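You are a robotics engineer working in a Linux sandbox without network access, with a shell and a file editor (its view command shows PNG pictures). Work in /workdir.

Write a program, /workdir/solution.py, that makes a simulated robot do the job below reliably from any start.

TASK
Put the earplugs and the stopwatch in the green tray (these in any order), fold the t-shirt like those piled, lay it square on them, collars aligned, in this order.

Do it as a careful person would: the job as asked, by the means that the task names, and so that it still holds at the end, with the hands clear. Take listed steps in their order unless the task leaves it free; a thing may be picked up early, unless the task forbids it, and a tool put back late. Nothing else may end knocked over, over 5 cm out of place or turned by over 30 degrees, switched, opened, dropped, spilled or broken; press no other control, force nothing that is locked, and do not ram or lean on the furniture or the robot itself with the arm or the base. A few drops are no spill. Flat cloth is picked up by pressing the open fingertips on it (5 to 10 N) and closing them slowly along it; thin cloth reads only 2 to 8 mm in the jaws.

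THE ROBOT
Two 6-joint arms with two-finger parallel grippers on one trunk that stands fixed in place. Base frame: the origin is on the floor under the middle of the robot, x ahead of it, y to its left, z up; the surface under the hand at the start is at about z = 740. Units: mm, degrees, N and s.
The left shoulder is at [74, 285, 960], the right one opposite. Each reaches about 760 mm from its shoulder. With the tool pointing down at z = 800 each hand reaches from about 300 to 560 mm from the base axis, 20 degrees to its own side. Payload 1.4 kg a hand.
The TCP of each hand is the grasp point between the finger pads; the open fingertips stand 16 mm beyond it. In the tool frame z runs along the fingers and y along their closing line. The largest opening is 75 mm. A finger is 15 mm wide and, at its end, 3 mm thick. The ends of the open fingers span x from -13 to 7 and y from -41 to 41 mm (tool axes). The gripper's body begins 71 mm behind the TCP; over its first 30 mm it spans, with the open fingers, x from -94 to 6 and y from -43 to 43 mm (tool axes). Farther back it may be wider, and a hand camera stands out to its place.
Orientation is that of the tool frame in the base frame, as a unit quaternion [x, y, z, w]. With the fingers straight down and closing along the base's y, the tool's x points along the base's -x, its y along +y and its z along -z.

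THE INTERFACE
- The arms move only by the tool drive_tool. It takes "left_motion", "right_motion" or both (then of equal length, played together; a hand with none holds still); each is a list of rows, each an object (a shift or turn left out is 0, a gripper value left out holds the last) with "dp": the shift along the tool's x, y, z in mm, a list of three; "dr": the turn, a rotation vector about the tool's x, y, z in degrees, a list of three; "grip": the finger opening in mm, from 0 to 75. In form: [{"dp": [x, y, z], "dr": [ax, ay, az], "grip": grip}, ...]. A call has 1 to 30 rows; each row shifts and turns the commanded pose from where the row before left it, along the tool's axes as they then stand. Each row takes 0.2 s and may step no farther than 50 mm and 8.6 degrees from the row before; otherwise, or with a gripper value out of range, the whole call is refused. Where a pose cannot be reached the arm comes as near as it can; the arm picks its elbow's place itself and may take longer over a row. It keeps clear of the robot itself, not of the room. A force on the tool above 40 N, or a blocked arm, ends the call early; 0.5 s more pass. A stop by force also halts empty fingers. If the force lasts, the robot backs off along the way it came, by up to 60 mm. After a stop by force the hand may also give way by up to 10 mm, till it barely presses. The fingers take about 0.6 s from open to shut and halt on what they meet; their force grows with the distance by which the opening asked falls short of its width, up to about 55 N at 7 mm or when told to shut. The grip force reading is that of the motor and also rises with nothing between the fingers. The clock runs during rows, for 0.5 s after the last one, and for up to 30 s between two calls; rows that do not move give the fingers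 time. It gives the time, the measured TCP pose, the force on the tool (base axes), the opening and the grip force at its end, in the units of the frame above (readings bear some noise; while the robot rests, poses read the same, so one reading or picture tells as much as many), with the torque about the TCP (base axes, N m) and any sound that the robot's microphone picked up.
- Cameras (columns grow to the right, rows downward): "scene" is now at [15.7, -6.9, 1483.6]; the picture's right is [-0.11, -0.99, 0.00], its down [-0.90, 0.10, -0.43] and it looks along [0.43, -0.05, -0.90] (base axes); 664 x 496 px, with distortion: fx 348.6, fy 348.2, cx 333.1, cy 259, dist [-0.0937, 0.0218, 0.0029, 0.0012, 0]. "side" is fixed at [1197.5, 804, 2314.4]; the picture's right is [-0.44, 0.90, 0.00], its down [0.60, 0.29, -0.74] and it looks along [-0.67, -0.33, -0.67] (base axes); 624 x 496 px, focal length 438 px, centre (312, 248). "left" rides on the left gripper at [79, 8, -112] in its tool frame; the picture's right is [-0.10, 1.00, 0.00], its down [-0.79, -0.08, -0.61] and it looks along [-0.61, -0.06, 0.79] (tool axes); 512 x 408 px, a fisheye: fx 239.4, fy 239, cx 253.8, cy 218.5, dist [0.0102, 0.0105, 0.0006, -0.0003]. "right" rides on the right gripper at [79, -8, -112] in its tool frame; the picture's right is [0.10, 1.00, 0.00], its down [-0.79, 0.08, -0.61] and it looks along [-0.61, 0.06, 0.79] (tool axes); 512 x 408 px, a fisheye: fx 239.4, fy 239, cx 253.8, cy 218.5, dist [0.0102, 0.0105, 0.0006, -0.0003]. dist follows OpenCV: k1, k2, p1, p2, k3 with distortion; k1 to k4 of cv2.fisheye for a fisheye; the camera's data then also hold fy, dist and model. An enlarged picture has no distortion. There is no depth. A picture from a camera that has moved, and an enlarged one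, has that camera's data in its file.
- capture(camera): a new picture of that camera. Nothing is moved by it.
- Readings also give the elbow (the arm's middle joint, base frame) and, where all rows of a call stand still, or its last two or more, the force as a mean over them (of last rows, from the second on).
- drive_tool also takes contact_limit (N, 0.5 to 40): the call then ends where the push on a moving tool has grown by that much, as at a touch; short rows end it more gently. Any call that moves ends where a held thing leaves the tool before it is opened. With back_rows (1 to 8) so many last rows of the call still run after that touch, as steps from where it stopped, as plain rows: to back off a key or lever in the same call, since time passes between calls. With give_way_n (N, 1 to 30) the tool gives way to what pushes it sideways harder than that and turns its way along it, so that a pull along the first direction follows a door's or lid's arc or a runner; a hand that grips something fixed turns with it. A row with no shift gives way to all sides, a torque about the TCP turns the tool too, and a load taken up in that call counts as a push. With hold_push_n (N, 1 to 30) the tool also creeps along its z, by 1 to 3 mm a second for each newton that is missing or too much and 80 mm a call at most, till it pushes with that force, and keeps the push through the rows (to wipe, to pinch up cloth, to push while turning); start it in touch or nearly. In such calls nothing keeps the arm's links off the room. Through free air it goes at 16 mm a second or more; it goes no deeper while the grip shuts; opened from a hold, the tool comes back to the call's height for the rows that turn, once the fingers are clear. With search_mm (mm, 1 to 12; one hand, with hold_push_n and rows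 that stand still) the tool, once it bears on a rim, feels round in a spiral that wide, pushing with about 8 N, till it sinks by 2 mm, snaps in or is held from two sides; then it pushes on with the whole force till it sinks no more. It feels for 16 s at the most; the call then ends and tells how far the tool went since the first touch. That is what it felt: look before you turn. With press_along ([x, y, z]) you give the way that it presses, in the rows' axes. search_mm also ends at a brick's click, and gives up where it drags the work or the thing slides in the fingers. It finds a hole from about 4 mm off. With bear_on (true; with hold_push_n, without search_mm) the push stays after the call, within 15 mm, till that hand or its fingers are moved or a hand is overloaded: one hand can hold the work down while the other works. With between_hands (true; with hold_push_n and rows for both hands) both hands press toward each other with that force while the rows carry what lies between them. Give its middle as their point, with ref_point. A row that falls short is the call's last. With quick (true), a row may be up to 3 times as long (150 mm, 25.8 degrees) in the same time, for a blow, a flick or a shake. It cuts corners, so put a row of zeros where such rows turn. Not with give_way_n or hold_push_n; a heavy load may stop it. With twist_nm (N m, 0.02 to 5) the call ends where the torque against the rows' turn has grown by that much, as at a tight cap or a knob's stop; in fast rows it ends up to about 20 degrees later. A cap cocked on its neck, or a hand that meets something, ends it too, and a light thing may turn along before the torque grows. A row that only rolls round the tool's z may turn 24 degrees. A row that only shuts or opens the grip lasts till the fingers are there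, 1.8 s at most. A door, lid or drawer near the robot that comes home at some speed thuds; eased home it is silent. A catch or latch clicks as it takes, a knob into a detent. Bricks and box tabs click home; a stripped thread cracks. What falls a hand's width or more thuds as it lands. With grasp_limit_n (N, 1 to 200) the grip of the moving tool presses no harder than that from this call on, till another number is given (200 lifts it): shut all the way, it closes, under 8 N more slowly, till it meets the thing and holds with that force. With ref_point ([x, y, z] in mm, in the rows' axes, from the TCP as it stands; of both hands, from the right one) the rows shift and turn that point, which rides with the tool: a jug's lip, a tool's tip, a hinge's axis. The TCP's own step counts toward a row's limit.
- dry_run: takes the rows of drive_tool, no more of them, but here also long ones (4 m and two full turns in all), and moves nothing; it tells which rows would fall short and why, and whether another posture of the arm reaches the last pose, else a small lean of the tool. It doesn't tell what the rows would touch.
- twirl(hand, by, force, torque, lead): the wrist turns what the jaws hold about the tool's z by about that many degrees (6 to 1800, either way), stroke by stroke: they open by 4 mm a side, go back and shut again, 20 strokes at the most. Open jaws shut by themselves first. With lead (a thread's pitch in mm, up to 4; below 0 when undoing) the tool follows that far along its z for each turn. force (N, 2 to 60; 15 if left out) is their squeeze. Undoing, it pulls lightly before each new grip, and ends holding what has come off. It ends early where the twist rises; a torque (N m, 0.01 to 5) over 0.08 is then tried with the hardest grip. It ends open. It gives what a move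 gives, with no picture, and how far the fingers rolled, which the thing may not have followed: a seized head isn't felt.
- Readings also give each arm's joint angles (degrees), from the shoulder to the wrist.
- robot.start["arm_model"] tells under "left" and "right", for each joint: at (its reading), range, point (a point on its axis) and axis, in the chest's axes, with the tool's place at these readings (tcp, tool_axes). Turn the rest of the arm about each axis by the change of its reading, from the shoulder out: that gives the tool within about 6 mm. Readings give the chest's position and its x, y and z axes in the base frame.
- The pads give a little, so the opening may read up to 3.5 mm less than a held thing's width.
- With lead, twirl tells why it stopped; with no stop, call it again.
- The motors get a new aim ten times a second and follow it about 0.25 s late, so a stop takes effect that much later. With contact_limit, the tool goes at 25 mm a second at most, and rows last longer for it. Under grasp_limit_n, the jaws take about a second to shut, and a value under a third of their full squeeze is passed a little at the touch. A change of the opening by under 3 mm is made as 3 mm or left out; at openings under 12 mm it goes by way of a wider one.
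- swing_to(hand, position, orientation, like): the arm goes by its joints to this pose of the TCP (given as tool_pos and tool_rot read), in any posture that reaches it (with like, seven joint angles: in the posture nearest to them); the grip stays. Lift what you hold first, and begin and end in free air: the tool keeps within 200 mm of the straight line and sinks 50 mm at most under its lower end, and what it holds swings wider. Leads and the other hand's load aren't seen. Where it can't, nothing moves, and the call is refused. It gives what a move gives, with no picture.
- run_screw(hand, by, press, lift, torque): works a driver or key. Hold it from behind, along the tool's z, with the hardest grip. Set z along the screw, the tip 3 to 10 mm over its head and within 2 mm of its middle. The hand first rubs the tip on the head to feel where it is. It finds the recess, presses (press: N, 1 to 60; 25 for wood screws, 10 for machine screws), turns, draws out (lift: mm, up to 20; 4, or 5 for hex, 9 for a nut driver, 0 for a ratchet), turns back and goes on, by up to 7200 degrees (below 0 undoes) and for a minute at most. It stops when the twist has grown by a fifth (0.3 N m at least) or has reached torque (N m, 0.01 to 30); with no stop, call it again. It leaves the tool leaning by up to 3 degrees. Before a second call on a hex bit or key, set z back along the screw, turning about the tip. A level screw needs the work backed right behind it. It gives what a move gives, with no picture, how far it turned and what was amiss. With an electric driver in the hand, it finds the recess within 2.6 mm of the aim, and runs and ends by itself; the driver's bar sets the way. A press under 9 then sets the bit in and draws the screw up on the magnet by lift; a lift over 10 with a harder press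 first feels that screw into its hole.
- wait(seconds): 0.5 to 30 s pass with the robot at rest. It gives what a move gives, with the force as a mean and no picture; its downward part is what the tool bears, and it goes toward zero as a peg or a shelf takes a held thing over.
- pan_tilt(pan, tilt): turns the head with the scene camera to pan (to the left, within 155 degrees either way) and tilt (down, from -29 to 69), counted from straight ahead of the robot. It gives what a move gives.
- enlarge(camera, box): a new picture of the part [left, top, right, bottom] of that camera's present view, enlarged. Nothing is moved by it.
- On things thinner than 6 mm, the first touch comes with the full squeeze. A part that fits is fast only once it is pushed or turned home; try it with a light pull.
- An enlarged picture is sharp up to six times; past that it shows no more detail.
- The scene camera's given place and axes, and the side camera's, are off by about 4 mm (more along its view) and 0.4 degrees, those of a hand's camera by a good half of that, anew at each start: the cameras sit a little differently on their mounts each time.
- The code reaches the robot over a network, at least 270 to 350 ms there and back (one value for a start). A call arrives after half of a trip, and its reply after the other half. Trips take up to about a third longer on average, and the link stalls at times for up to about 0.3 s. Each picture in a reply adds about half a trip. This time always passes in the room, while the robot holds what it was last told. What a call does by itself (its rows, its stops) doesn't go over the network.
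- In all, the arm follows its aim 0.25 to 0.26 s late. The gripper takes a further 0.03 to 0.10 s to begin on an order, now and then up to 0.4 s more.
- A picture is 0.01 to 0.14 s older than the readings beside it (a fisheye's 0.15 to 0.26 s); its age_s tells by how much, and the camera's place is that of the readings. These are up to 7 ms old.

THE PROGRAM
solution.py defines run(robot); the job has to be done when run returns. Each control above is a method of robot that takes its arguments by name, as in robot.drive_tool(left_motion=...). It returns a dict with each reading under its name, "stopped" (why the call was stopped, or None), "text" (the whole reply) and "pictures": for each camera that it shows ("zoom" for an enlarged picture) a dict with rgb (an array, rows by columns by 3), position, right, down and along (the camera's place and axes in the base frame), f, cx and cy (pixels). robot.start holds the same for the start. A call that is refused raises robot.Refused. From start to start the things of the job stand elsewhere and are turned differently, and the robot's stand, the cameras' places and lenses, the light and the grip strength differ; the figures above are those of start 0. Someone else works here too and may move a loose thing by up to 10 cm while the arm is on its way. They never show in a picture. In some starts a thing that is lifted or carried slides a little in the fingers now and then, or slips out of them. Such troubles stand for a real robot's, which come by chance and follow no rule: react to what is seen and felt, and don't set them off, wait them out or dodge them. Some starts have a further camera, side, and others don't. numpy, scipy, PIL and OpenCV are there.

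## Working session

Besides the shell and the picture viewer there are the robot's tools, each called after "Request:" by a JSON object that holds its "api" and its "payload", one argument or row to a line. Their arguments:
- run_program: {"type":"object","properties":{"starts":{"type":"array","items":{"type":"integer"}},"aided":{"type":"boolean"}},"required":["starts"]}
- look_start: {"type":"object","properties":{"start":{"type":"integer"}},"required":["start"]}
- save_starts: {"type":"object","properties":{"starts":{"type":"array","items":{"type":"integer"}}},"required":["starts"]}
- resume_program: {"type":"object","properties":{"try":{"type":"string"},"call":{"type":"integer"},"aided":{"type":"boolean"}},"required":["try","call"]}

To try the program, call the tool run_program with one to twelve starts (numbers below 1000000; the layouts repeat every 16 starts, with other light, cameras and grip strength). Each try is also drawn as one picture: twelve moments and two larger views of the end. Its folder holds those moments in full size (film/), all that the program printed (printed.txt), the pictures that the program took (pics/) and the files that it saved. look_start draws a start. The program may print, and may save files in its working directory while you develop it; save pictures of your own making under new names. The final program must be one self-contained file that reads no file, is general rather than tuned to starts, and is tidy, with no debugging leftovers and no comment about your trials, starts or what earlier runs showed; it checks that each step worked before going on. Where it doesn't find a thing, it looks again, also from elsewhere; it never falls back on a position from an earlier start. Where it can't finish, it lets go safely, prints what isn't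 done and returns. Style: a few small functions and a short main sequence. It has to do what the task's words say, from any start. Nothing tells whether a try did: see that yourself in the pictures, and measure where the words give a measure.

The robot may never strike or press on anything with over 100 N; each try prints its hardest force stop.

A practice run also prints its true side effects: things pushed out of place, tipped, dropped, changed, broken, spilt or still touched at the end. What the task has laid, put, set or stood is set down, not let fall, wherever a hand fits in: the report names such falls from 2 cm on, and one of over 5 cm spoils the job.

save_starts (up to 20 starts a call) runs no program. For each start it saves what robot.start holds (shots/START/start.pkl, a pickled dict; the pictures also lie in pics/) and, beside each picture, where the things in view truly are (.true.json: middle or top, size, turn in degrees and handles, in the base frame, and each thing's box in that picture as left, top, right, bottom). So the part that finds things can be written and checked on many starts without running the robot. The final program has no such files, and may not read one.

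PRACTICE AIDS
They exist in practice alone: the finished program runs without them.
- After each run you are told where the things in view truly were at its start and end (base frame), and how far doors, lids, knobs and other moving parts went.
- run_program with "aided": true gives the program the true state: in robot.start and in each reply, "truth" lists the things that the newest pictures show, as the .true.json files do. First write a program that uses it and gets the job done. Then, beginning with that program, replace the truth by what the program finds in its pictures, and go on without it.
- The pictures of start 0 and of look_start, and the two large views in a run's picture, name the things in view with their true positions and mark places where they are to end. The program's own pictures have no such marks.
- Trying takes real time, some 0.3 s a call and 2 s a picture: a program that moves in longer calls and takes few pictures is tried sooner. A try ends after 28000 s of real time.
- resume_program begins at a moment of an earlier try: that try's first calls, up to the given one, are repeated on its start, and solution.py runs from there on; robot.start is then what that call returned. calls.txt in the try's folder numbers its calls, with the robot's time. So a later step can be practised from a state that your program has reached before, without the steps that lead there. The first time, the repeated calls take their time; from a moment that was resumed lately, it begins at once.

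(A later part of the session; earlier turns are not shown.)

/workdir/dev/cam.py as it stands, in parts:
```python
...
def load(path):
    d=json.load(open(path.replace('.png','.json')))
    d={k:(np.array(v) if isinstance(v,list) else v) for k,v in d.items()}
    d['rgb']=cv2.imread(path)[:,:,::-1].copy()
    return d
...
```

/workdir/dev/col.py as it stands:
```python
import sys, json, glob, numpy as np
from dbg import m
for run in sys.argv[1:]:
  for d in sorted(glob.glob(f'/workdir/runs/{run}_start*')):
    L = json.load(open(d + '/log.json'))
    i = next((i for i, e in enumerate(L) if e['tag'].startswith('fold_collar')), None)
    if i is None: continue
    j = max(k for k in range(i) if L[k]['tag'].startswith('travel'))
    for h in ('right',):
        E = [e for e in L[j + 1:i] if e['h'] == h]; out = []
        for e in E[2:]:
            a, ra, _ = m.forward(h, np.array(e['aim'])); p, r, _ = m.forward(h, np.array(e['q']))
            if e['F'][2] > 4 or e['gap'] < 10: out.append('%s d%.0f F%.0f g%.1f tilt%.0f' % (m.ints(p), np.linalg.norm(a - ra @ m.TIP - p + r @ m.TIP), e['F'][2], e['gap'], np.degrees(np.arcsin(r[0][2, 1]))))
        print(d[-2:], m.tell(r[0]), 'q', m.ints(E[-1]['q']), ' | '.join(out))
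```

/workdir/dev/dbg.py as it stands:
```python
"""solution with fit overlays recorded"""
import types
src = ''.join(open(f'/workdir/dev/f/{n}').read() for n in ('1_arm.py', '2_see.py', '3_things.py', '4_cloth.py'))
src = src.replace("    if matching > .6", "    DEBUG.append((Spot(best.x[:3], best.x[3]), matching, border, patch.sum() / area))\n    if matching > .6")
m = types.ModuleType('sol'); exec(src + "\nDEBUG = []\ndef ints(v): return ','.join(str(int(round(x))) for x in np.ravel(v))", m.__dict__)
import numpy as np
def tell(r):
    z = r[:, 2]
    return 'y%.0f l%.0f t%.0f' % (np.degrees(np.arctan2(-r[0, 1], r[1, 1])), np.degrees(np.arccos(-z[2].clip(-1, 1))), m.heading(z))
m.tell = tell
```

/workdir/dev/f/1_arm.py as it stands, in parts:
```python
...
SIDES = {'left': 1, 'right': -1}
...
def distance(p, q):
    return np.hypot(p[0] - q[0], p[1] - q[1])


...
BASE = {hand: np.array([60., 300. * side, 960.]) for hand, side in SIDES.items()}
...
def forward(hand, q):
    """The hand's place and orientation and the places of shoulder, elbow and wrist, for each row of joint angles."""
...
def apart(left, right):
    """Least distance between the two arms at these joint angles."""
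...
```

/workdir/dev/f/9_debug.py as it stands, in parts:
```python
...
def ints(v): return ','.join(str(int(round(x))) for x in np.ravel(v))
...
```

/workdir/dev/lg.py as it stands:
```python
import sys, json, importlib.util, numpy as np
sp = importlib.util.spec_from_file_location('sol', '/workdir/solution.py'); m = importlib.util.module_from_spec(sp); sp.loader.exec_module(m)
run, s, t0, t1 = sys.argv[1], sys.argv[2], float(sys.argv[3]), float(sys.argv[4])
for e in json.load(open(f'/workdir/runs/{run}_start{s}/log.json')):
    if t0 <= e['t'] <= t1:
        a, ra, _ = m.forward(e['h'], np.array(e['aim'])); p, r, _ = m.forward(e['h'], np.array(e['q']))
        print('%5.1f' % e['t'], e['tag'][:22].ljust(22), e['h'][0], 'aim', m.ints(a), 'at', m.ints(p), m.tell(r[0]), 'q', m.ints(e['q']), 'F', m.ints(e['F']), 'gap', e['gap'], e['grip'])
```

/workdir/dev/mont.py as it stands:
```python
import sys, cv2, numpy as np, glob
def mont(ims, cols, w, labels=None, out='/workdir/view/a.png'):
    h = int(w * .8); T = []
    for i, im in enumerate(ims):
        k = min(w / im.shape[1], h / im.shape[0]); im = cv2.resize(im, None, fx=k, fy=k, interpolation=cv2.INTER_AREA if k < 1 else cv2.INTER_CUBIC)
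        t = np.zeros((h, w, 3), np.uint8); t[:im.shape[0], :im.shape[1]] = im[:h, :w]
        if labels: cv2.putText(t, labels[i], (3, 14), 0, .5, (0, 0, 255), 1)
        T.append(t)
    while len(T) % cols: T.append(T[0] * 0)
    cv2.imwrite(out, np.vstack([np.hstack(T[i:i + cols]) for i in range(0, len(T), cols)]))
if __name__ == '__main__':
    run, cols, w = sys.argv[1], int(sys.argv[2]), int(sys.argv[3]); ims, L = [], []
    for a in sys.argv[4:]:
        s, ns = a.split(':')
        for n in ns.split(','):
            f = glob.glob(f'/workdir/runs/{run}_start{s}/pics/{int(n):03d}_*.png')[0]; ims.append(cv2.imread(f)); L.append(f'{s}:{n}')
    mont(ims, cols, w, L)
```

```bash
cd /workdir/dev; python col.py 023 025 2>&1 | head -80
```

```text
48 y34 l44 t37 q 8,64,51,25,19,-18 666,-177,751 d78 F8 g45.8 tilt2 | 663,-161,752 d83 F11 g4.6 tilt3
49 y30 l48 t32 q 27,78,27,28,4,-1 670,3,750 d88 F10 g45.6 tilt1 | 668,17,751 d92 F8 g3.8 tilt2
50 y32 l42 t34 q 10,61,56,24,15,-15 650,-167,752 d83 F9 g45.8 tilt1 | 649,-153,752 d88 F11 g3.6 tilt2
51 y34 l47 t37 q 25,75,31,27,8,-4 659,-6,749 d81 F9 g45.4 tilt2 | 660,8,750 d88 F10 g4.2 tilt2
52 y36 l43 t39 q 15,70,42,28,16,-14 664,-109,739 d69 F8 g45.8 tilt3 | 664,-95,739 d75 F9 g1.7 tilt3
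53 y34 l48 t34 q 16,65,53,16,13,-13 669,-112,750 d81 F9 g45.5 tilt-1 | 666,-93,751 d86 F10 g2.8 tilt-0
54 y35 l43 t34 q 25,79,22,37,6,-7 662,-18,745 d46 F5 g45.9 tilt0 | 660,-3,745 d49 F7 g1.1 tilt-0
56 y25 l53 t25 q 28,82,20,26,-2,2 695,12,758 d101 F10 g45.4 tilt1 | 687,24,756 d101 F9 g0.0 tilt0 | 685,9,776 d70 F7 g46.0 tilt0 | 692,12,759 d73 F7 g46.0 tilt0 | 690,22,759 d75 F7 g3.0 tilt-0
58 y28 l48 t29 q 28,81,21,31,1,0 672,8,745 d68 F7 g45.9 tilt1 | 669,22,745 d71 F8 g3.8 tilt1
59 y30 l45 t30 q 26,79,24,32,4,-2 666,-12,740 d92 F10 g46.0 tilt1 | 668,0,743 d0 F1 g3.3 tilt1 | 667,0,740 d65 F6 g3.3 tilt1
54 y32 l44 t33 q 26,79,24,34,4,-4 661,-5,744 d51 F6 g45.9 tilt0 | 657,7,745 d54 F6 g3.7 tilt1
55 y36 l48 t36 q 17,69,43,22,14,-12 678,-86,759 d88 F10 g45.8 tilt-0 | 677,-71,760 d94 F10 g4.2 tilt-0
57 y30 l50 t32 q 27,79,24,27,4,-1 678,11,757 d93 F9 g45.8 tilt2 | 675,23,758 d97 F9 g3.4 tilt2
60 y36 l47 t38 q 16,67,46,22,16,-12 666,-97,752 d71 F8 g45.9 tilt3 | 666,-83,753 d76 F11 g3.9 tilt3
62 y33 l47 t34 q 10,65,51,20,18,-15 686,-165,757 d65 F6 g45.8 tilt1 | 687,-154,758 d71 F8 g2.1 tilt1 | 681,-160,757 d84 F10 g46.0 tilt2 | 677,-148,758 d88 F11 g3.9 tilt2
63 y28 l47 t31 q 25,75,32,27,4,0 666,-20,750 d89 F9 g45.8 tilt3 | 666,-6,751 d94 F11 g2.9 tilt3
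64 y36 l48 t37 q 10,64,54,17,20,-17 671,-154,753 d76 F9 g45.7 tilt2 | 670,-140,754 d82 F10 g4.0 tilt2
67 y31 l46 t32 q 25,76,30,29,5,-3 662,-14,749 d78 F8 g45.6 tilt1 | 663,0,750 d84 F10 g2.7 tilt2
70 y-18 l52 t14 q 27,88,12,28,-10,54 704,20,752 d76 F11 g45.8 tilt35 | 703,21,744 d0 F0 g2.0 tilt35 | 708,28,740 d0 F1 g2.0 tilt36 | 714,37,792 d53 F6 g45.5 tilt38 | 708,28,754 d64 F6 g45.5 tilt35 | 702,28,742 d0 F4 g2.5 tilt34 | 700,30,742 d34 F1 g2.5 tilt35
72 y25 l49 t29 q 25,76,30,24,3,3 676,-8,757 d81 F8 g45.7 tilt3 | 675,4,757 d85 F9 g3.7 tilt4
```

```bash
cd /workdir/dev; python lg.py 025 65 268 345; echo; python - <<'E'
import json
L=json.load(open('/workdir/runs/025_start70/log.json'))
print([ (round(e['t']),e['tag'][:12]) for e in L if e['tag'].startswith('travel<pinch')])
E
ls /workdir/runs/025_start65/pics | tail -30
```

```text
270.6 travel<park            r aim 220,-620,930 at 221,-627,923 y-61 l1 t176 q -63,31,61,89,-1,-2 F 2,-5,1 gap 35.3 0.0
277.9 travel<pinch           l aim 669,184,832 at 663,187,839 y-26 l41 t-27 q -8,54,48,38,-12,14 F -3,1,1 gap 46.0 0.1
277.9 travel<pinch           r aim 680,9,832 at 672,9,839 y31 l51 t30 q 26,67,31,32,3,-4 F -8,-3,1 gap 46.2 0.0
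281.0 close_on<pinch         l aim 671,188,780 at 672,185,796 y-29 l44 t-31 q -7,60,49,30,-17,15 F 0,-1,2 gap 46.0 0.1
281.0 close_on<pinch         r aim 676,15,778 at 677,18,799 y45 l48 t29 q 28,77,18,37,1,-24 F 0,-1,2 gap 46.2 0.0
282.3 close_on<pinch         l aim 669,190,753 at 672,186,769 y-29 l44 t-31 q -7,62,51,26,-17,15 F 2,-2,2 gap 46.0 0.0
282.3 close_on<pinch         r aim 672,14,746 at 676,15,767 y46 l48 t28 q 29,79,21,33,0,-25 F 0,-1,2 gap 46.2 0.0
283.8 close_on<pinch         l aim 675,185,762 at 675,185,762 y-30 l44 t-32 q -7,64,50,25,-17,16 F 5,0,3 gap 46.0 0.1
283.8 close_on<pinch         r aim 683,18,764 at 683,18,764 y45 l49 t28 q 29,81,18,31,-1,-25 F 1,0,2 gap 46.2 0.0
285.7 close_on<pinch         l aim 671,188,780 at 667,187,784 y-30 l43 t-32 q -6,60,52,28,-17,16 F 3,0,0 gap 46.0 0.1
285.7 close_on<pinch         r aim 676,15,778 at 671,12,766 y46 l46 t28 q 29,79,20,35,-1,-25 F 5,3,-1 gap 46.2 0.0
287.0 close_on<pinch         l aim 679,189,766 at 668,187,772 y-30 l43 t-32 q -6,61,52,27,-17,16 F -4,0,1 gap 46.0 0.0
287.0 close_on<pinch         r aim 678,17,760 at 674,13,767 y46 l47 t28 q 29,79,20,34,-1,-24 F -5,-4,2 gap 46.2 0.1
289.2 close_on<pinch         l aim 645,196,698 at 676,187,757 y-29 l45 t-31 q -7,64,51,23,-17,15 F -5,0,10 gap 46.0 0.0
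289.2 close_on<pinch         r aim 652,4,694 at 683,19,760 y44 l50 t28 q 29,81,19,30,0,-24 F 0,2,8 gap 46.2 0.0
291.9 close_on<pinch         l aim 636,183,698 at 679,173,759 y-29 l47 t-31 q -8,64,53,19,-17,14 F 3,1,9 gap 1.9 55.5
291.9 close_on<pinch         r aim 642,16,694 at 678,31,753 y44 l51 t28 q 30,81,22,26,-2,-23 F 3,1,6 gap 0.0 41.7
294.0 pinch<fold_collar      l aim 642,205,709 at 659,189,756 y-28 l41 t-31 q -7,62,52,28,-15,15 F -9,0,10 gap 45.6 0.1
294.0 pinch<fold_collar      r aim 666,5,758 at 665,9,763 y47 l44 t28 q 29,78,21,37,0,-25 F -2,-1,0 gap 45.6 0.0
296.0 close_on<pinch         l aim 669,183,780 at 663,185,778 y-29 l42 t-31 q -7,60,52,28,-16,15 F 3,0,2 gap 46.0 0.2
296.0 close_on<pinch         r aim 673,19,778 at 667,14,768 y47 l45 t28 q 29,78,20,36,0,-25 F 5,2,0 gap 45.6 0.1
297.3 close_on<pinch         l aim 673,186,763 at 673,183,782 y-29 l45 t-31 q -7,60,52,25,-16,15 F 0,0,1 gap 46.0 0.1
297.3 close_on<pinch         r aim 669,22,751 at 672,19,765 y46 l47 t28 q 29,79,22,32,-1,-24 F 1,0,1 gap 45.6 0.1
298.8 close_on<pinch         l aim 671,182,762 at 671,182,762 y-30 l45 t-32 q -7,63,52,24,-18,15 F 1,0,1 gap 46.0 0.1
298.8 close_on<pinch         r aim 679,23,765 at 679,23,765 y45 l49 t28 q 29,80,21,30,-1,-24 F 7,4,2 gap 45.6 0.0
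300.5 close_on<pinch         l aim 669,183,780 at 662,183,776 y-30 l42 t-33 q -7,61,51,29,-17,15 F -1,0,0 gap 46.0 0.2
300.5 close_on<pinch         r aim 673,19,778 at 666,14,767 y46 l45 t28 q 29,79,18,38,-1,-24 F 4,3,0 gap 45.6 0.1
301.7 close_on<pinch         l aim 665,186,753 at 670,184,772 y-29 l44 t-31 q -7,61,52,25,-16,15 F 0,0,1 gap 46.0 0.0
301.7 close_on<pinch         r aim 681,20,778 at 673,19,766 y45 l47 t28 q 29,79,20,33,-1,-24 F 5,3,0 gap 45.6 0.0
304.1 close_on<pinch         l aim 632,188,693 at 673,181,757 y-29 l45 t-32 q -7,63,52,23,-17,15 F -4,2,10 gap 45.8 0.1
304.1 close_on<pinch         r aim 641,5,682 at 679,24,759 y45 l50 t29 q 29,80,23,27,0,-24 F -2,-2,9 gap 45.4 0.1
306.8 close_on<pinch         l aim 623,176,693 at 674,169,759 y-30 l47 t-33 q -8,63,54,19,-18,14 F 3,2,10 gap 4.0 8.7
306.8 close_on<pinch         r aim 631,16,682 at 674,34,752 y45 l51 t29 q 30,79,26,23,-1,-24 F 5,2,8 gap 0.0 42.7
308.8 pinch<fold_collar      r aim 639,-4,696 at 669,16,759 y45 l46 t27 q 29,79,21,33,-1,-23 F -3,-1,7 gap 46.2 0.0
311.0 close_on<pinch         r aim 670,23,778 at 662,16,768 y46 l44 t28 q 29,78,21,37,-1,-23 F 4,3,-1 gap 46.4 0.0
312.3 close_on<pinch         r aim 670,29,756 at 671,23,765 y45 l48 t28 q 30,78,23,31,-1,-24 F 4,2,0 gap 46.4 0.1
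314.5 close_on<pinch         r aim 636,11,686 at 671,25,759 y45 l48 t28 q 30,79,23,30,-1,-24 F -2,-2,8 gap 46.2 0.1
317.2 close_on<pinch         r aim 626,23,686 at 664,34,752 y45 l48 t28 q 31,79,24,28,-3,-24 F 4,0,7 gap 0.0 42.1
319.2 pinch<fold_collar      r aim 645,5,699 at 664,25,759 y46 l46 t29 q 30,79,22,33,-1,-24 F -7,-2,8 gap 45.6 0.0
321.3 close_on<pinch         r aim 667,27,778 at 659,24,765 y47 l45 t29 q 30,78,21,36,-1,-24 F 7,4,0 gap 45.6 0.0
322.5 close_on<pinch         r aim 673,28,779 at 665,26,765 y46 l47 t28 q 30,78,23,32,-1,-23 F 7,3,0 gap 45.6 0.1
324.8 close_on<pinch         r aim 642,11,692 at 670,28,760 y44 l49 t28 q 30,79,23,29,-2,-23 F 1,0,7 gap 45.4 0.0
327.4 close_on<pinch         r aim 632,23,693 at 664,35,752 y44 l49 t26 q 31,79,25,27,-4,-22 F 3,2,7 gap 0.0 41.7
329.3 check_grip<pinch       l aim 672,186,772 at 674,179,766 y-30 l49 t-32 q -7,61,57,16,-19,15 F 6,-2,-1 gap 3.8 7.2
329.3 check_grip<pinch       r aim 672,26,771 at 665,29,758 y44 l49 t27 q 30,77,28,26,-2,-23 F 7,5,-2 gap 0.0 42.5
332.1 release<check_grip     l aim 677,197,872 at 675,194,854 y-30 l49 t-32 q -5,52,53,30,-20,16 F -1,0,-2 gap 34.9 0.0
332.1 release<check_grip     r aim 669,12,865 at 665,13,842 y45 l48 t28 q 29,67,28,36,-1,-24 F 1,0,-2 gap 35.1 0.0
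338.2 travel<park            l aim 250,550,930 at 255,552,926 y49 l1 t36 q 52,19,77,83,0,3 F 4,3,1 gap 34.9 0.1
338.2 travel<park            r aim 220,-620,930 at 220,-628,936 y-59 l2 t-159 q -63,31,59,91,-2,-4 F 2,-4,1 gap 35.1 0.1

[(197, 'travel<pinch'), (222, 'travel<pinch'), (252, 'travel<pinch'), (252, 'travel<pinch'), (309, 'travel<pinch'), (309, 'travel<pinch'), (381, 'travel<pinch'), (413, 'travel<pinch'), (413, 'travel<pinch')]
127_left.json
127_left.png
137_zoom.json
137_zoom.png
139_left.json
139_left.png
154_zoom.json
154_zoom.png
157_right.json
157_right.png
166_zoom.json
166_zoom.png
169_left.json
169_left.png
170_right.json
170_right.png
202_zoom.json
202_zoom.png
205_left.json
205_left.png
206_right.json
206_right.png
245_zoom.json
245_zoom.png
247_left.json
247_left.png
248_right.json
248_right.png
276_zoom.json
276_zoom.png
```

```bash
cd /workdir/dev; python mont.py 025 3 520 65:166,169,170,202,205,206; python - <<'E'
import numpy as np
from dbg import m
for l,r in [((-8,54,48,38,-12,14),(26,67,31,32,3,-4)),((-7,62,51,26,-17,15),(29,79,21,33,0,-25)),((-7,62,51,26,-17,15),(28,79,21,33,2,-4)),((-7,64,53,19,-17,14),(30,81,22,26,-2,-23))]:
    print(m.apart(np.array(l,float),np.array(r,float)))
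E
python lg.py 025 70 250 290;  python lg.py 025 70 305 345
```

```text
[95.24153137]
[68.45581818]
[74.53926086]
[57.94077301]
251.5 travel<pinch           l aim 677,191,832 at 669,193,835 y-26 l43 t-27 q -7,55,49,35,-13,14 F -6,1,0 gap 45.8 0.0
251.5 travel<pinch           r aim 688,18,832 at 680,18,836 y29 l54 t28 q 27,68,31,28,1,-2 F -7,-3,0 gap 46.0 0.0
254.9 close_on<pinch         l aim 668,198,773 at 670,193,784 y-28 l43 t-33 q -5,61,50,30,-19,14 F 0,0,0 gap 45.8 0.0
254.9 close_on<pinch         r aim 680,18,775 at 677,17,785 y51 l48 t28 q 29,77,22,34,-1,-32 F -2,-2,2 gap 46.0 0.0
256.1 close_on<pinch         l aim 665,202,751 at 668,198,764 y-29 l44 t-34 q -5,63,51,26,-20,15 F 0,-1,0 gap 45.8 0.0
256.1 close_on<pinch         r aim 682,21,754 at 679,17,758 y52 l48 t28 q 29,81,20,32,-1,-33 F -6,-4,2 gap 46.0 0.0
258.4 close_on<pinch         l aim 619,210,678 at 669,198,745 y-29 l44 t-35 q -4,65,52,23,-21,15 F -1,0,9 gap 45.8 0.0
258.4 close_on<pinch         r aim 650,6,686 at 683,20,754 y51 l50 t27 q 29,81,21,28,-2,-33 F 1,0,7 gap 45.5 0.0
261.1 close_on<pinch         l aim 611,198,678 at 668,185,745 y-31 l47 t-36 q -5,64,55,19,-22,15 F 3,0,10 gap 2.2 53.7
261.1 close_on<pinch         r aim 640,18,686 at 674,30,743 y51 l49 t26 q 31,82,22,27,-4,-32 F -4,-3,7 gap 0.0 41.9
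263.2 pinch<fold_collar      r aim 675,10,758 at 675,16,755 y52 l47 t27 q 29,80,21,32,-1,-33 F -3,0,0 gap 45.5 0.1
264.8 close_on<pinch         r aim 677,21,775 at 672,18,767 y52 l47 t28 q 30,79,20,34,-2,-33 F 4,2,0 gap 45.5 0.1
266.4 close_on<pinch         r aim 676,23,751 at 678,23,767 y51 l50 t28 q 30,79,23,28,-2,-33 F 0,-1,1 gap 45.5 0.0
268.6 close_on<pinch         r aim 638,4,675 at 682,27,753 y51 l50 t28 q 30,83,18,29,-2,-33 F -6,-4,10 gap 45.2 0.1
271.3 close_on<pinch         r aim 629,16,675 at 674,33,744 y51 l50 t26 q 31,82,21,27,-4,-33 F 4,1,7 gap 0.0 41.0
273.3 pinch<fold_collar      r aim 664,12,752 at 668,18,757 y52 l45 t27 q 30,79,21,34,-2,-32 F -5,-2,1 gap 46.5 0.0
275.1 close_on<pinch         r aim 674,25,775 at 671,23,770 y52 l47 t28 q 30,78,21,33,-2,-32 F 2,1,0 gap 46.5 0.0
276.4 close_on<pinch         r aim 672,21,747 at 675,24,770 y51 l49 t27 q 30,78,23,30,-2,-32 F 1,0,0 gap 46.5 0.1
278.6 close_on<pinch         r aim 638,9,674 at 679,29,754 y51 l50 t27 q 31,81,22,27,-3,-32 F -6,-4,11 gap 46.0 0.1
281.3 close_on<pinch         r aim 628,20,674 at 670,37,744 y51 l50 t26 q 32,82,23,26,-5,-32 F -1,0,7 gap 0.0 41.5
283.3 pinch<fold_collar      r aim 664,18,755 at 670,26,757 y52 l47 t28 q 31,80,22,31,-2,-32 F -3,-1,1 gap 45.8 0.1
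284.9 close_on<pinch         r aim 671,29,775 at 665,26,767 y52 l47 t28 q 31,77,24,32,-2,-32 F 3,3,0 gap 46.0 0.1
286.3 close_on<pinch         r aim 678,31,766 at 673,31,774 y51 l49 t28 q 31,78,23,29,-3,-32 F -6,-4,2 gap 46.0 0.0
288.6 close_on<pinch         r aim 645,14,684 at 678,34,754 y51 l51 t28 q 31,82,21,27,-3,-32 F -6,-4,7 gap 45.5 0.1
309.3 travel<pinch           l aim 694,205,832 at 688,207,837 y-24 l43 t-25 q -6,59,40,39,-13,14 F -6,1,0 gap 46.2 0.1
309.3 travel<pinch           r aim 711,24,832 at 704,26,838 y32 l61 t31 q 26,71,30,18,5,-3 F -8,-3,1 gap 46.0 0.1
313.3 close_on<pinch         l aim 687,210,773 at 688,207,788 y-27 l43 t-31 q -4,65,40,35,-18,14 F 0,0,1 gap 46.2 0.1
313.3 close_on<pinch         r aim 709,23,777 at 706,24,783 y-16 l52 t17 q 26,86,7,35,-7,52 F -4,-2,1 gap 46.0 0.0
314.5 close_on<pinch         l aim 681,213,740 at 684,210,753 y-27 l42 t-33 q -4,69,41,32,-19,14 F 1,0,1 gap 46.2 0.1
314.5 close_on<pinch         r aim 710,21,759 at 707,22,772 y-17 l53 t16 q 26,86,11,31,-8,53 F -4,-2,2 gap 46.0 0.0
316.8 close_on<pinch         l aim 640,220,677 at 687,210,744 y-27 l43 t-32 q -4,70,41,30,-19,15 F 0,0,10 gap 46.0 0.0
316.8 close_on<pinch         r aim 676,4,681 at 704,20,752 y-18 l53 t15 q 26,85,17,26,-9,53 F -11,-6,11 gap 45.8 0.1
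319.1 close_on<pinch         l aim 690,199,748 at 690,199,748 y-29 l46 t-34 q -4,69,44,25,-21,14 F -1,-1,2 gap 1.5 53.9
319.1 close_on<pinch         r aim 703,21,744 at 703,21,744 y-18 l53 t14 q 27,86,17,25,-10,54 F 1,1,0 gap 2.0 54.2
320.9 close_on<pinch         l aim 690,198,748 at 690,198,748 y-29 l46 t-33 q -4,69,44,25,-21,14 F 0,0,2 gap 1.5 53.4
320.9 close_on<pinch         r aim 708,28,740 at 708,28,740 y-18 l54 t14 q 27,92,6,29,-10,54 F -1,0,1 gap 2.0 54.3
322.9 pinch<fold_collar      l aim 685,218,739 at 685,210,749 y-27 l43 t-31 q -4,68,43,29,-18,14 F -6,0,0 gap 45.5 0.2
322.9 pinch<fold_collar      r aim 705,18,742 at 714,37,792 y-14 l56 t18 q 27,90,0,34,-7,53 F -2,0,6 gap 45.5 0.0
325.0 close_on<pinch         l aim 685,206,773 at 681,209,757 y-27 l42 t-32 q -4,68,41,33,-18,15 F 7,-1,-2 gap 45.5 0.1
325.0 close_on<pinch         r aim 707,28,777 at 704,22,764 y-18 l51 t15 q 26,91,0,39,-8,53 F 0,1,0 gap 45.8 0.1
325.0 close_on<pinch         l aim 685,206,773 at 681,209,757 y-27 l42 t-32 q -4,68,41,33,-18,15 F 7,-1,-2 gap 45.5 0.1
325.0 close_on<pinch         r aim 707,28,777 at 704,22,764 y-18 l51 t15 q 26,91,0,39,-8,53 F 0,1,0 gap 45.8 0.1
326.3 close_on<pinch         l aim 682,209,760 at 682,209,760 y-27 l42 t-32 q -4,67,41,33,-18,14 F 0,0,0 gap 45.5 0.0
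326.3 close_on<pinch         r aim 690,15,728 at 690,15,728 y-20 l47 t14 q 26,94,0,40,-9,53 F 0,0,0 gap 45.8 0.0
328.5 close_on<pinch         l aim 634,206,675 at 685,206,744 y-27 l43 t-32 q -4,69,43,29,-18,14 F -1,1,9 gap 45.5 0.0
328.5 close_on<pinch         r aim 679,20,696 at 708,28,754 y-17 l53 t15 q 26,91,5,32,-9,53 F 0,-1,6 gap 45.5 0.1
330.9 close_on<pinch         l aim 688,191,748 at 688,191,748 y-28 l46 t-33 q -5,68,45,24,-20,13 F 1,0,2 gap 3.8 5.0
330.9 close_on<pinch         r aim 702,28,742 at 702,28,742 y-19 l52 t14 q 27,93,2,34,-10,54 F -2,-2,4 gap 2.5 53.9
332.5 close_on<pinch         l aim 651,189,704 at 687,190,746 y-28 l46 t-33 q -5,68,46,24,-19,13 F 3,2,7 gap 2.0 54.3
332.5 close_on<pinch         r aim 680,38,714 at 700,30,742 y-18 l52 t14 q 27,88,12,28,-10,54 F 1,0,1 gap 2.5 54.5
334.5 pinch<fold_collar      l aim 669,217,727 at 676,209,746 y-26 l41 t-32 q -4,68,42,32,-18,14 F -6,0,3 gap 46.0 0.9
336.4 close_on<pinch         l aim 682,201,773 at 677,205,769 y-26 l41 t-32 q -4,66,42,34,-18,14 F 4,0,0 gap 46.0 0.0
337.6 close_on<pinch         l aim 681,195,749 at 684,203,764 y-27 l43 t-31 q -5,66,43,30,-18,14 F 1,0,2 gap 46.0 0.0
340.0 close_on<pinch         l aim 635,202,675 at 684,200,744 y-27 l44 t-32 q -5,68,44,27,-19,14 F 0,1,9 gap 46.0 0.0
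342.7 close_on<pinch         l aim 626,189,675 at 685,186,744 y-29 l46 t-33 q -6,68,47,23,-19,13 F 3,2,11 gap 2.0 53.5
344.7 pinch<fold_collar      l aim 651,216,704 at 668,202,745 y-26 l39 t-33 q -5,68,43,34,-17,13 F -10,0,8 gap 45.8 0.2
```

View /workdir/view/a.png

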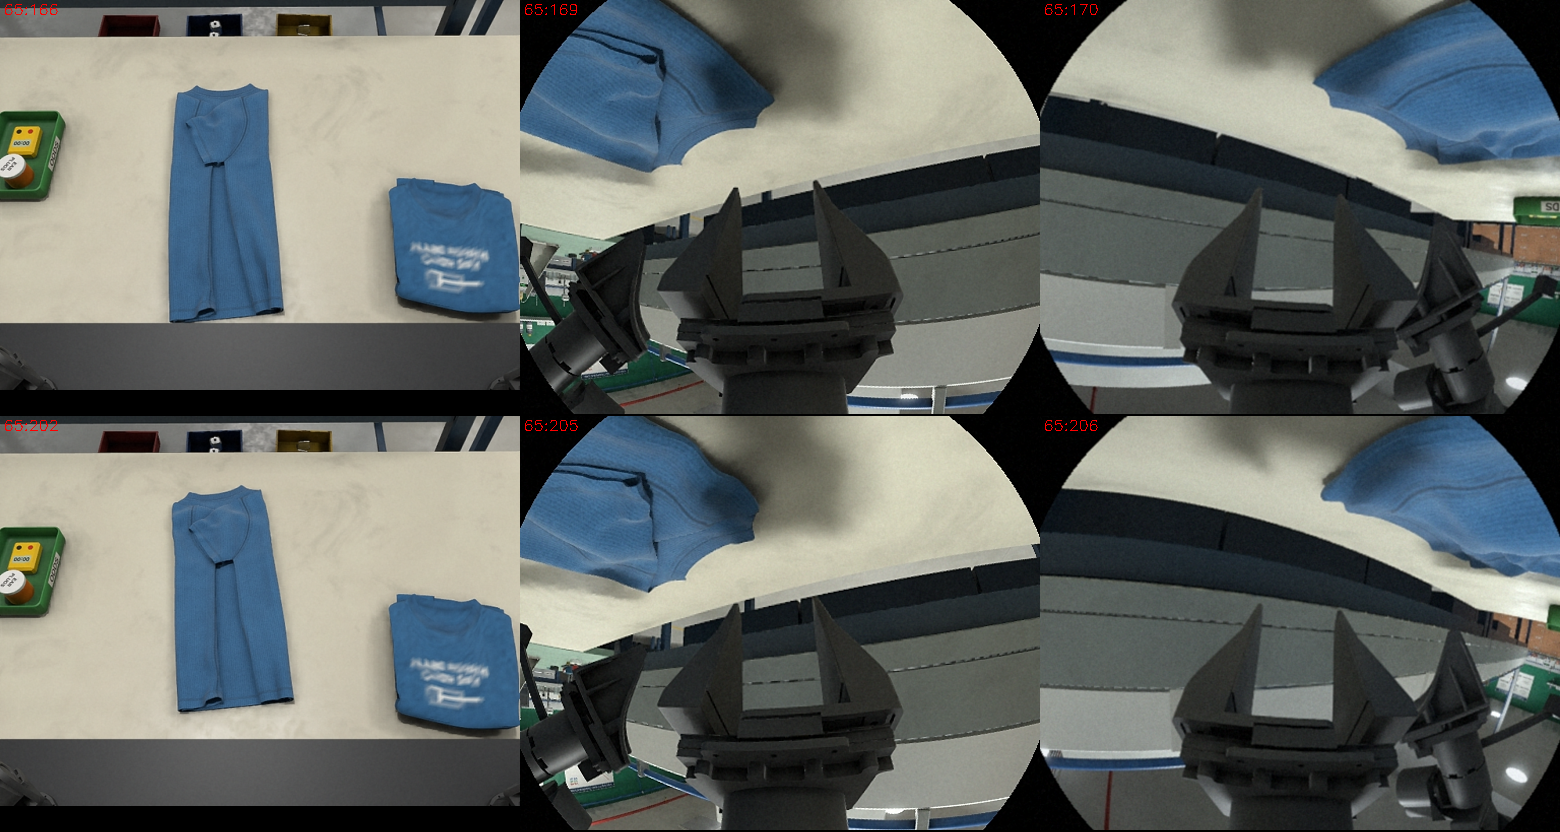

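```bash
cd /workdir/dev; cat > col2.py <<'E'
import sys, json, glob, re, numpy as np
from dbg import m
for run in sys.argv[1:]:
  for d in sorted(glob.glob(f'/workdir/runs/{run}_start*'), key=lambda d: int(d.split('start')[-1])):
    L = json.load(open(d + '/log.json'))
    J = [k for k in range(len(L) - 1) if L[k]['tag'].startswith('travel<pinch') and L[k + 1]['tag'].startswith('travel<pinch') and m.forward('left', np.array(L[k]['aim']))[0][0][0] > 600]
    if not J: continue
    j = J[0]; line = []
    for h in ('left', 'right'):
        E = [e for e in L[j + 2:] if e['h'] == h]
        k = next(i for i, e in enumerate(E) if e['gap'] < 10)
        (p0, r0, _), (p, r, _) = (m.forward(h, np.array(e['q'])) for e in (E[k - 1], E[k]))
        a = m.forward(h, np.array(E[0]['aim']))[0][0]
        line.append('%s far%.0f el%2.0f tilt%3.0f dz%3.0f F%2.0f slide %-7s gap %.1f' % (h[0], m.distance(a, m.BASE[h]), E[k - 1]['q'][2], np.degrees(np.arcsin(r0[0][2, 1])) * m.SIDES[h], p0[0][2] - a[2] + 28, E[k - 1]['F'][2], m.ints((p - p0)[0][:2] * [1, -m.SIDES[h]]), E[k]['gap']))
    print(d[-11:].split('_')[0][-3:], d.split('start')[-1].rjust(2), ' | '.join(line))
E
python col2.py 021 023 025
```

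```text
021 32 l far663 el37 tilt -2 dz  0 F 8 slide 0,16    gap 2.9 | r far626 el50 tilt -1 dz -5 F 8 slide 1,14    gap 2.0
021 33 l far616 el52 tilt -2 dz -1 F16 slide 2,12    gap 2.2 | r far687 el16 tilt  0 dz  3 F 9 slide -3,14   gap 4.2
021 34 l far660 el25 tilt -4 dz -5 F 9 slide 0,12    gap 2.9 | r far627 el48 tilt -2 dz -0 F 9 slide 0,14    gap 4.1
021 36 l far649 el41 tilt -3 dz -5 F 8 slide -1,15   gap 2.8 | r far631 el46 tilt -1 dz -8 F 7 slide 0,13    gap 3.8
021 37 l far638 el39 tilt -2 dz -7 F 8 slide -2,12   gap 2.9 | r far638 el45 tilt  0 dz -5 F 7 slide -3,16   gap 4.2
021 39 l far633 el47 tilt -2 dz -5 F 8 slide -1,11   gap 3.3 | r far632 el52 tilt  0 dz -3 F 9 slide -3,17   gap 2.6
021 42 l far611 el47 tilt -3 dz -3 F11 slide 1,15    gap 2.7 | r far677 el20 tilt -4 dz -5 F 9 slide 2,15    gap 3.0
021 43 l far622 el42 tilt -3 dz -6 F10 slide -1,14   gap 4.0 | r far674 el19 tilt -1 dz-10 F 8 slide -2,13   gap 4.0
021 44 l far648 el46 tilt -1 dz  1 F 9 slide -1,15   gap 3.0 | r far634 el48 tilt -3 dz -4 F 9 slide -1,14   gap 2.6
021 45 l far651 el42 tilt -1 dz -1 F 9 slide -2,12   gap 3.0 | r far610 el51 tilt -1 dz -8 F 9 slide -4,14   gap 3.8
021 46 l far664 el37 tilt -0 dz  0 F11 slide 0,15    gap 3.7 | r far618 el53 tilt -2 dz -5 F10 slide -5,15   gap 3.3
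021 47 l far615 el48 tilt -2 dz -2 F 9 slide 1,14    gap 2.6 | r far680 el21 tilt -0 dz -1 F11 slide -3,12   gap 3.4
023 48 l far672 el30 tilt -2 dz -1 F11 slide 0,14    gap 3.4 | r far621 el49 tilt -2 dz -7 F 8 slide -3,15   gap 4.6
023 49 l far616 el50 tilt -3 dz -4 F10 slide -1,14   gap 3.1 | r far676 el24 tilt -1 dz -1 F10 slide -3,14   gap 3.8
023 50 l far662 el26 tilt -2 dz -6 F 7 slide -4,12   gap 2.9 | r far604 el53 tilt -1 dz -4 F 9 slide -2,15   gap 3.6
023 51 l far602 el50 tilt  0 dz  8 F12 slide -2,12   gap 3.2 | r far668 el30 tilt -2 dz -3 F 9 slide 1,14    gap 4.2
023 52 l far639 el45 tilt -4 dz  3 F 8 slide -2,15   gap 3.6 | r far637 el40 tilt -3 dz -8 F 8 slide 0,14    gap 1.7
023 53 l far645 el36 tilt -2 dz -8 F 8 slide -1,10   gap 3.0 | r far637 el51 tilt  1 dz -4 F 9 slide -3,18   gap 2.8
023 54 l far607 el51 tilt -4 dz -5 F11 slide -2,13   gap 3.0 | r far668 el20 tilt -0 dz -8 F 5 slide -3,15   gap 1.1
023 56 l far624 el45 tilt -4 dz -4 F10 slide 1,13    gap 2.9 | r far696 el17 tilt -1 dz  3 F10 slide -8,12   gap 0.0
023 58 l far617 el50 tilt -4 dz  0 F12 slide -1,14   gap 2.9 | r far683 el19 tilt -1 dz -2 F 7 slide -2,14   gap 3.8
023 59 l far619 el46 tilt -3 dz -6 F10 slide 5,16    gap 3.3 | r far673 el21 tilt -1 dz-10 F10 slide 1,12    gap 3.3
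025 54 l far611 el47 tilt -4 dz -5 F11 slide -1,15   gap 4.1 | r far670 el23 tilt -0 dz -9 F 6 slide -4,12   gap 3.7
025 55 l far639 el44 tilt -3 dz -5 F 8 slide -1,11   gap 2.6 | r far645 el41 tilt  0 dz 10 F10 slide -1,15   gap 4.2
025 57 l far613 el45 tilt -3 dz -7 F10 slide 2,14    gap 1.8 | r far685 el22 tilt -2 dz  0 F 9 slide -3,13   gap 3.4
025 60 l far638 el51 tilt -0 dz -1 F 8 slide -2,16   gap 3.1 | r far638 el45 tilt -3 dz -4 F 8 slide -1,13   gap 3.9
025 62 l far673 el27 tilt -1 dz  2 F12 slide -1,17   gap 1.3 | r far636 el45 tilt -1 dz -2 F 6 slide 1,12    gap 2.1
025 63 l far615 el47 tilt -2 dz -7 F 9 slide -1,15   gap 2.9 | r far669 el30 tilt -3 dz -4 F 9 slide 0,14    gap 2.9
025 64 l far660 el36 tilt -2 dz -1 F 7 slide 0,16    gap 1.8 | r far627 el52 tilt -2 dz -2 F 9 slide -1,14   gap 4.0
025 65 l far621 el51 tilt -2 dz  5 F10 slide 3,14    gap 1.9 | r far692 el19 tilt 18 dz 10 F 8 slide -5,12   gap 0.0
025 67 l far606 el53 tilt  1 dz  8 F14 slide -3,14   gap 3.2 | r far668 el28 tilt -1 dz -5 F 8 slide 0,14    gap 2.7
025 70 l far616 el52 tilt -5 dz -1 F 9 slide -1,13   gap 2.2 | r far697 el21 tilt 25 dz  6 F 7 slide -9,10   gap 0.0
025 72 l far622 el42 tilt -5 dz -5 F10 slide 1,14    gap 3.8 | r far676 el28 tilt -3 dz  3 F 8 slide -1,12   gap 3.7
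```

```bash
cd /workdir/dev; python lg.py 025 61 95 175 | grep ' r aim'; ls /workdir/runs/025_start61/pics | grep -E 'right.png|zoom.png' | tr '\n' ' '; echo; grep -h "r earp 7[4-9]" /workdir/runs/02*/printed.txt /workdir/runs/019*/printed.txt | cut -c1-260;  grep -l "r earp 7[4-9]" /workdir/runs/02*/printed.txt /workdir/runs/019*/printed.txt
```

```text
117.3 travel<take            r aim 773,-371,830 at 767,-368,833 y-5 l57 t-5 q -5,70,31,22,0,-1 F -8,1,1 gap 75.1 0.1
120.2 settle<take            r aim 783,-383,789 at 784,-376,798 y-6 l59 t-6 q -6,81,17,24,0,0 F -8,2,0 gap 75.1 0.0
123.0 settle<take            r aim 788,-378,785 at 786,-375,792 y-6 l59 t-6 q -6,83,15,23,0,0 F -6,1,2 gap 75.1 0.0
125.1 settle<take            r aim 778,-378,755 at 784,-377,778 y-19 l58 t-3 q -9,84,17,21,5,26 F 1,0,1 gap 75.1 0.1
130.1 set_grip<take          r aim 784,-377,782 at 786,-376,783 y-19 l59 t-3 q -9,83,17,21,5,26 F 0,0,0 gap 0.0 23.1
132.8 set_grip<withdraw      r aim 786,-376,787 at 786,-376,783 y-19 l59 t-3 q -9,83,17,21,5,26 F 1,1,-1 gap 64.3 0.0
134.8 withdraw<move          r aim 785,-372,863 at 786,-376,842 y-19 l62 t-5 q -8,73,27,18,3,27 F 3,-2,-2 gap 64.3 0.1
139.5 travel<park            r aim 220,-620,930 at 227,-625,924 y-61 l0 t15 q -63,30,61,88,0,-2 F 2,-2,1 gap 64.3 0.1
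151.2 travel<take            r aim 790,-331,830 at 786,-326,835 y-2 l62 t-2 q -2,72,29,16,0,-1 F -6,0,2 gap 75.1 0.0
154.1 settle<take            r aim 798,-337,786 at 798,-334,796 y-1 l63 t-1 q -3,83,18,17,2,-1 F -6,0,1 gap 75.1 0.1
157.5 settle<take            r aim 806,-332,783 at 806,-334,796 y14 l64 t-1 q -1,85,15,16,0,-31 F -4,-1,3 gap 75.1 0.0
159.4 settle<take            r aim 796,-333,754 at 803,-335,779 y20 l63 t-2 q 0,86,16,15,-2,-41 F 0,0,2 gap 75.1 0.0
164.4 set_grip<take          r aim 803,-335,783 at 804,-337,783 y20 l63 t-3 q 0,86,17,14,-2,-42 F 4,-1,-1 gap 0.0 5.8
167.1 set_grip<withdraw      r aim 804,-337,787 at 804,-338,783 y20 l63 t-3 q 0,86,16,15,-2,-42 F 2,0,0 gap 63.7 0.1
168.8 withdraw<move          r aim 800,-342,859 at 805,-340,849 y18 l67 t-1 q -1,74,28,10,0,-42 F 3,0,0 gap 63.7 0.0
173.7 travel<park            r aim 220,-620,930 at 221,-628,924 y-59 l1 t-138 q -63,30,61,88,-1,-4 F 2,-4,1 gap 63.7 0.1
000_right.png 005_zoom.png 006_zoom.png 007_zoom.png 008_zoom.png 009_zoom.png 010_zoom.png 012_zoom.png 013_zoom.png 014_zoom.png 015_zoom.png 016_zoom.png 019_right.png 021_right.png 025_right.png 027_right.png 045_zoom.png 046_zoom.png 047_zoom.png 048_zoom.png 049_zoom.png 071_zoom.png 072_zoom.png 073_zoom.png 074_zoom.png 075_zoom.png 076_zoom.png 077_zoom.png 079_zoom.png 080_zoom.png 083_right.png 085_right.png 094_zoom.png 095_zoom.png 097_zoom.png 098_zoom.png 099_zoom.png 100_zoom.png 103_right.png 105_right.png 114_zoom.png 115_zoom.png 116_zoom.png 117_zoom.png 118_zoom.png 120_zoom.png 122_right.png 127_zoom.png 128_zoom.png 129_zoom.png 130_zoom.png 131_zoom.png 133_zoom.png 135_right.png 140_zoom.png 141_zoom.png 142_zoom.png 143_zoom.png 144_zoom.png 145_zoom.png 148_right.png 152_zoom.png 153_zoom.png 154_zoom.png 156_zoom.png 157_zoom.png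 158_zoom.png 160_right.png 165_zoom.png 166_zoom.png 167_zoom.png 168_zoom.png 169_zoom.png 170_zoom.png 173_right.png 177_zoom.png 178_zoom.png 179_zoom.png 180_zoom.png 181_zoom.png 183_zoom.png 185_right.png 190_zoom.png 191_zoom.png 192_zoom.png 193_zoom.png 194_zoom.png 
see 25,-16,-11 see -8,-4,7 | r earp 742,-206 -19 None gap 0.0 see 26,-16,-11 see -10,-3,9 | r earp 758,-206 -19 None gap 0.0 see 22,-17,-7 see -2,-4,4 see 9,3,-3 STOP take<stow stopped in row 1 (right hand): the held thing left the tool; the commanded pose is 
see 14,5,-7 see -6,6,6 | r earp 768,-381 -31 0,56>8,50 gap 47.9 off 5,0,11 put 246,141,740 off 8,16,19 47.9 F 10
see -7,3,-5 see 0,2,0 | r earp 766,-227 0,58>0,58 gap 48.6 off -2,0,2 put 251,296,740 off 1,4,0 F 5
see -40,-1,-11 see 44,-2,9 see 1,4,-1 | r earp 771,-373 0,58>8,58 gap 53.0 off 0,2,-1 put 246,151,740 off 2,11,9 F 5
see -5,7,-2 see -1,2,0 | r earp 771,-228 0,58>0,58 gap 48.6 off -2,1,-2 put 261,301,740 off 3,5,5 F 5
see 12,-5,-3 see -1,0,0 | r earp 765,-370 None gap 0.0 see 11,-5,-3 see 0,1,0 | r earp 782,-331 None gap 0.0 see None | r earp 797,-380 None gap 74.8 see None | r earp 797,-380 None gap 74.8 see None | r earp 797,-380 None gap 74.8 see None | r earp 797,-380 N
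/workdir/runs/020_start26/printed.txt
/workdir/runs/020_start29/printed.txt
/workdir/runs/021_start42/printed.txt
/workdir/runs/021_start45/printed.txt
/workdir/runs/023_start58/printed.txt
/workdir/runs/025_start61/printed.txt
```

```bash
cd /workdir/dev; cat dbg.py; cat mont.py; cat scan.py | head -40; cat /workdir/runs/025_start65/pics/166_zoom.json
```

```text
"""solution with fit overlays recorded"""
import types
src = ''.join(open(f'/workdir/dev/f/{n}').read() for n in ('1_arm.py', '2_see.py', '3_things.py', '4_cloth.py'))
src = src.replace("    if matching > .6", "    DEBUG.append((Spot(best.x[:3], best.x[3]), matching, border, patch.sum() / area))\n    if matching > .6")
m = types.ModuleType('sol'); exec(src + "\nDEBUG = []\ndef ints(v): return ','.join(str(int(round(x))) for x in np.ravel(v))", m.__dict__)
import numpy as np
def tell(r):
    z = r[:, 2]
    return 'y%.0f l%.0f t%.0f' % (np.degrees(np.arctan2(-r[0, 1], r[1, 1])), np.degrees(np.arccos(-z[2].clip(-1, 1))), m.heading(z))
m.tell = tell
import sys, cv2, numpy as np, glob
def mont(ims, cols, w, labels=None, out='/workdir/view/a.png'):
    h = int(w * .8); T = []
    for i, im in enumerate(ims):
        k = min(w / im.shape[1], h / im.shape[0]); im = cv2.resize(im, None, fx=k, fy=k, interpolation=cv2.INTER_AREA if k < 1 else cv2.INTER_CUBIC)
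        t = np.zeros((h, w, 3), np.uint8); t[:im.shape[0], :im.shape[1]] = im[:h, :w]
        if labels: cv2.putText(t, labels[i], (3, 14), 0, .5, (0, 0, 255), 1)
        T.append(t)
    while len(T) % cols: T.append(T[0] * 0)
    cv2.imwrite(out, np.vstack([np.hstack(T[i:i + cols]) for i in range(0, len(T), cols)]))
if __name__ == '__main__':
    run, cols, w = sys.argv[1], int(sys.argv[2]), int(sys.argv[3]); ims, L = [], []
    for a in sys.argv[4:]:
        s, ns = a.split(':')
        for n in ns.split(','):
            f = glob.glob(f'/workdir/runs/{run}_start{s}/pics/{int(n):03d}_*.png')[0]; ims.append(cv2.imread(f)); L.append(f'{s}:{n}')
    mont(ims, cols, w, L)
import sys, glob, json, numpy as np
from multiprocessing import Pool
from ov import m, load
def one(f):
    pic = load(f); out = []
    for th in (m.STOPWATCH, m.EARPLUGS, m.TRAY):
        if th is m.TRAY and 'zoom' not in f: continue
        m.DEBUG = []; r = m.locate(pic, th, None, .1 if 'zoom' in f else 5)
        out += [(f, th.name, x[0].foot, x[1], x[3]) for x in m.DEBUG if x[1] > .6]
    return out
if __name__ == '__main__':
    fs = [f for d in sorted(glob.glob(f'/workdir/runs/{sys.argv[1]}_start*')) for f in sorted(glob.glob(d + '/pics/*.png')) if 4 < int(f.split('/')[-1][:3]) < 125 and 'scene' not in f]
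    R = sum(Pool().map(one, fs), [])
    import pickle; pickle.dump(R, open('/tmp/scan.pkl', 'wb'))
    for n in ('stopwatch', 'earplugs', 'green tray'):
        a = np.array([r[4] for r in R if r[1] == n]); print(n, len(a), np.percentile(a, [0, 1, 5, 50, 95, 100]).round(2))
{"position": [18.8, 0.1, 1486.0], "right": [0.0021, -1.0, 0.0], "down": [-0.8837, -0.0018, -0.4681], "along": [0.4681, 0.001, -0.8837], "f": 587.3, "cx": 341.1, "cy": 259.9, "age_s": 0.045}
```

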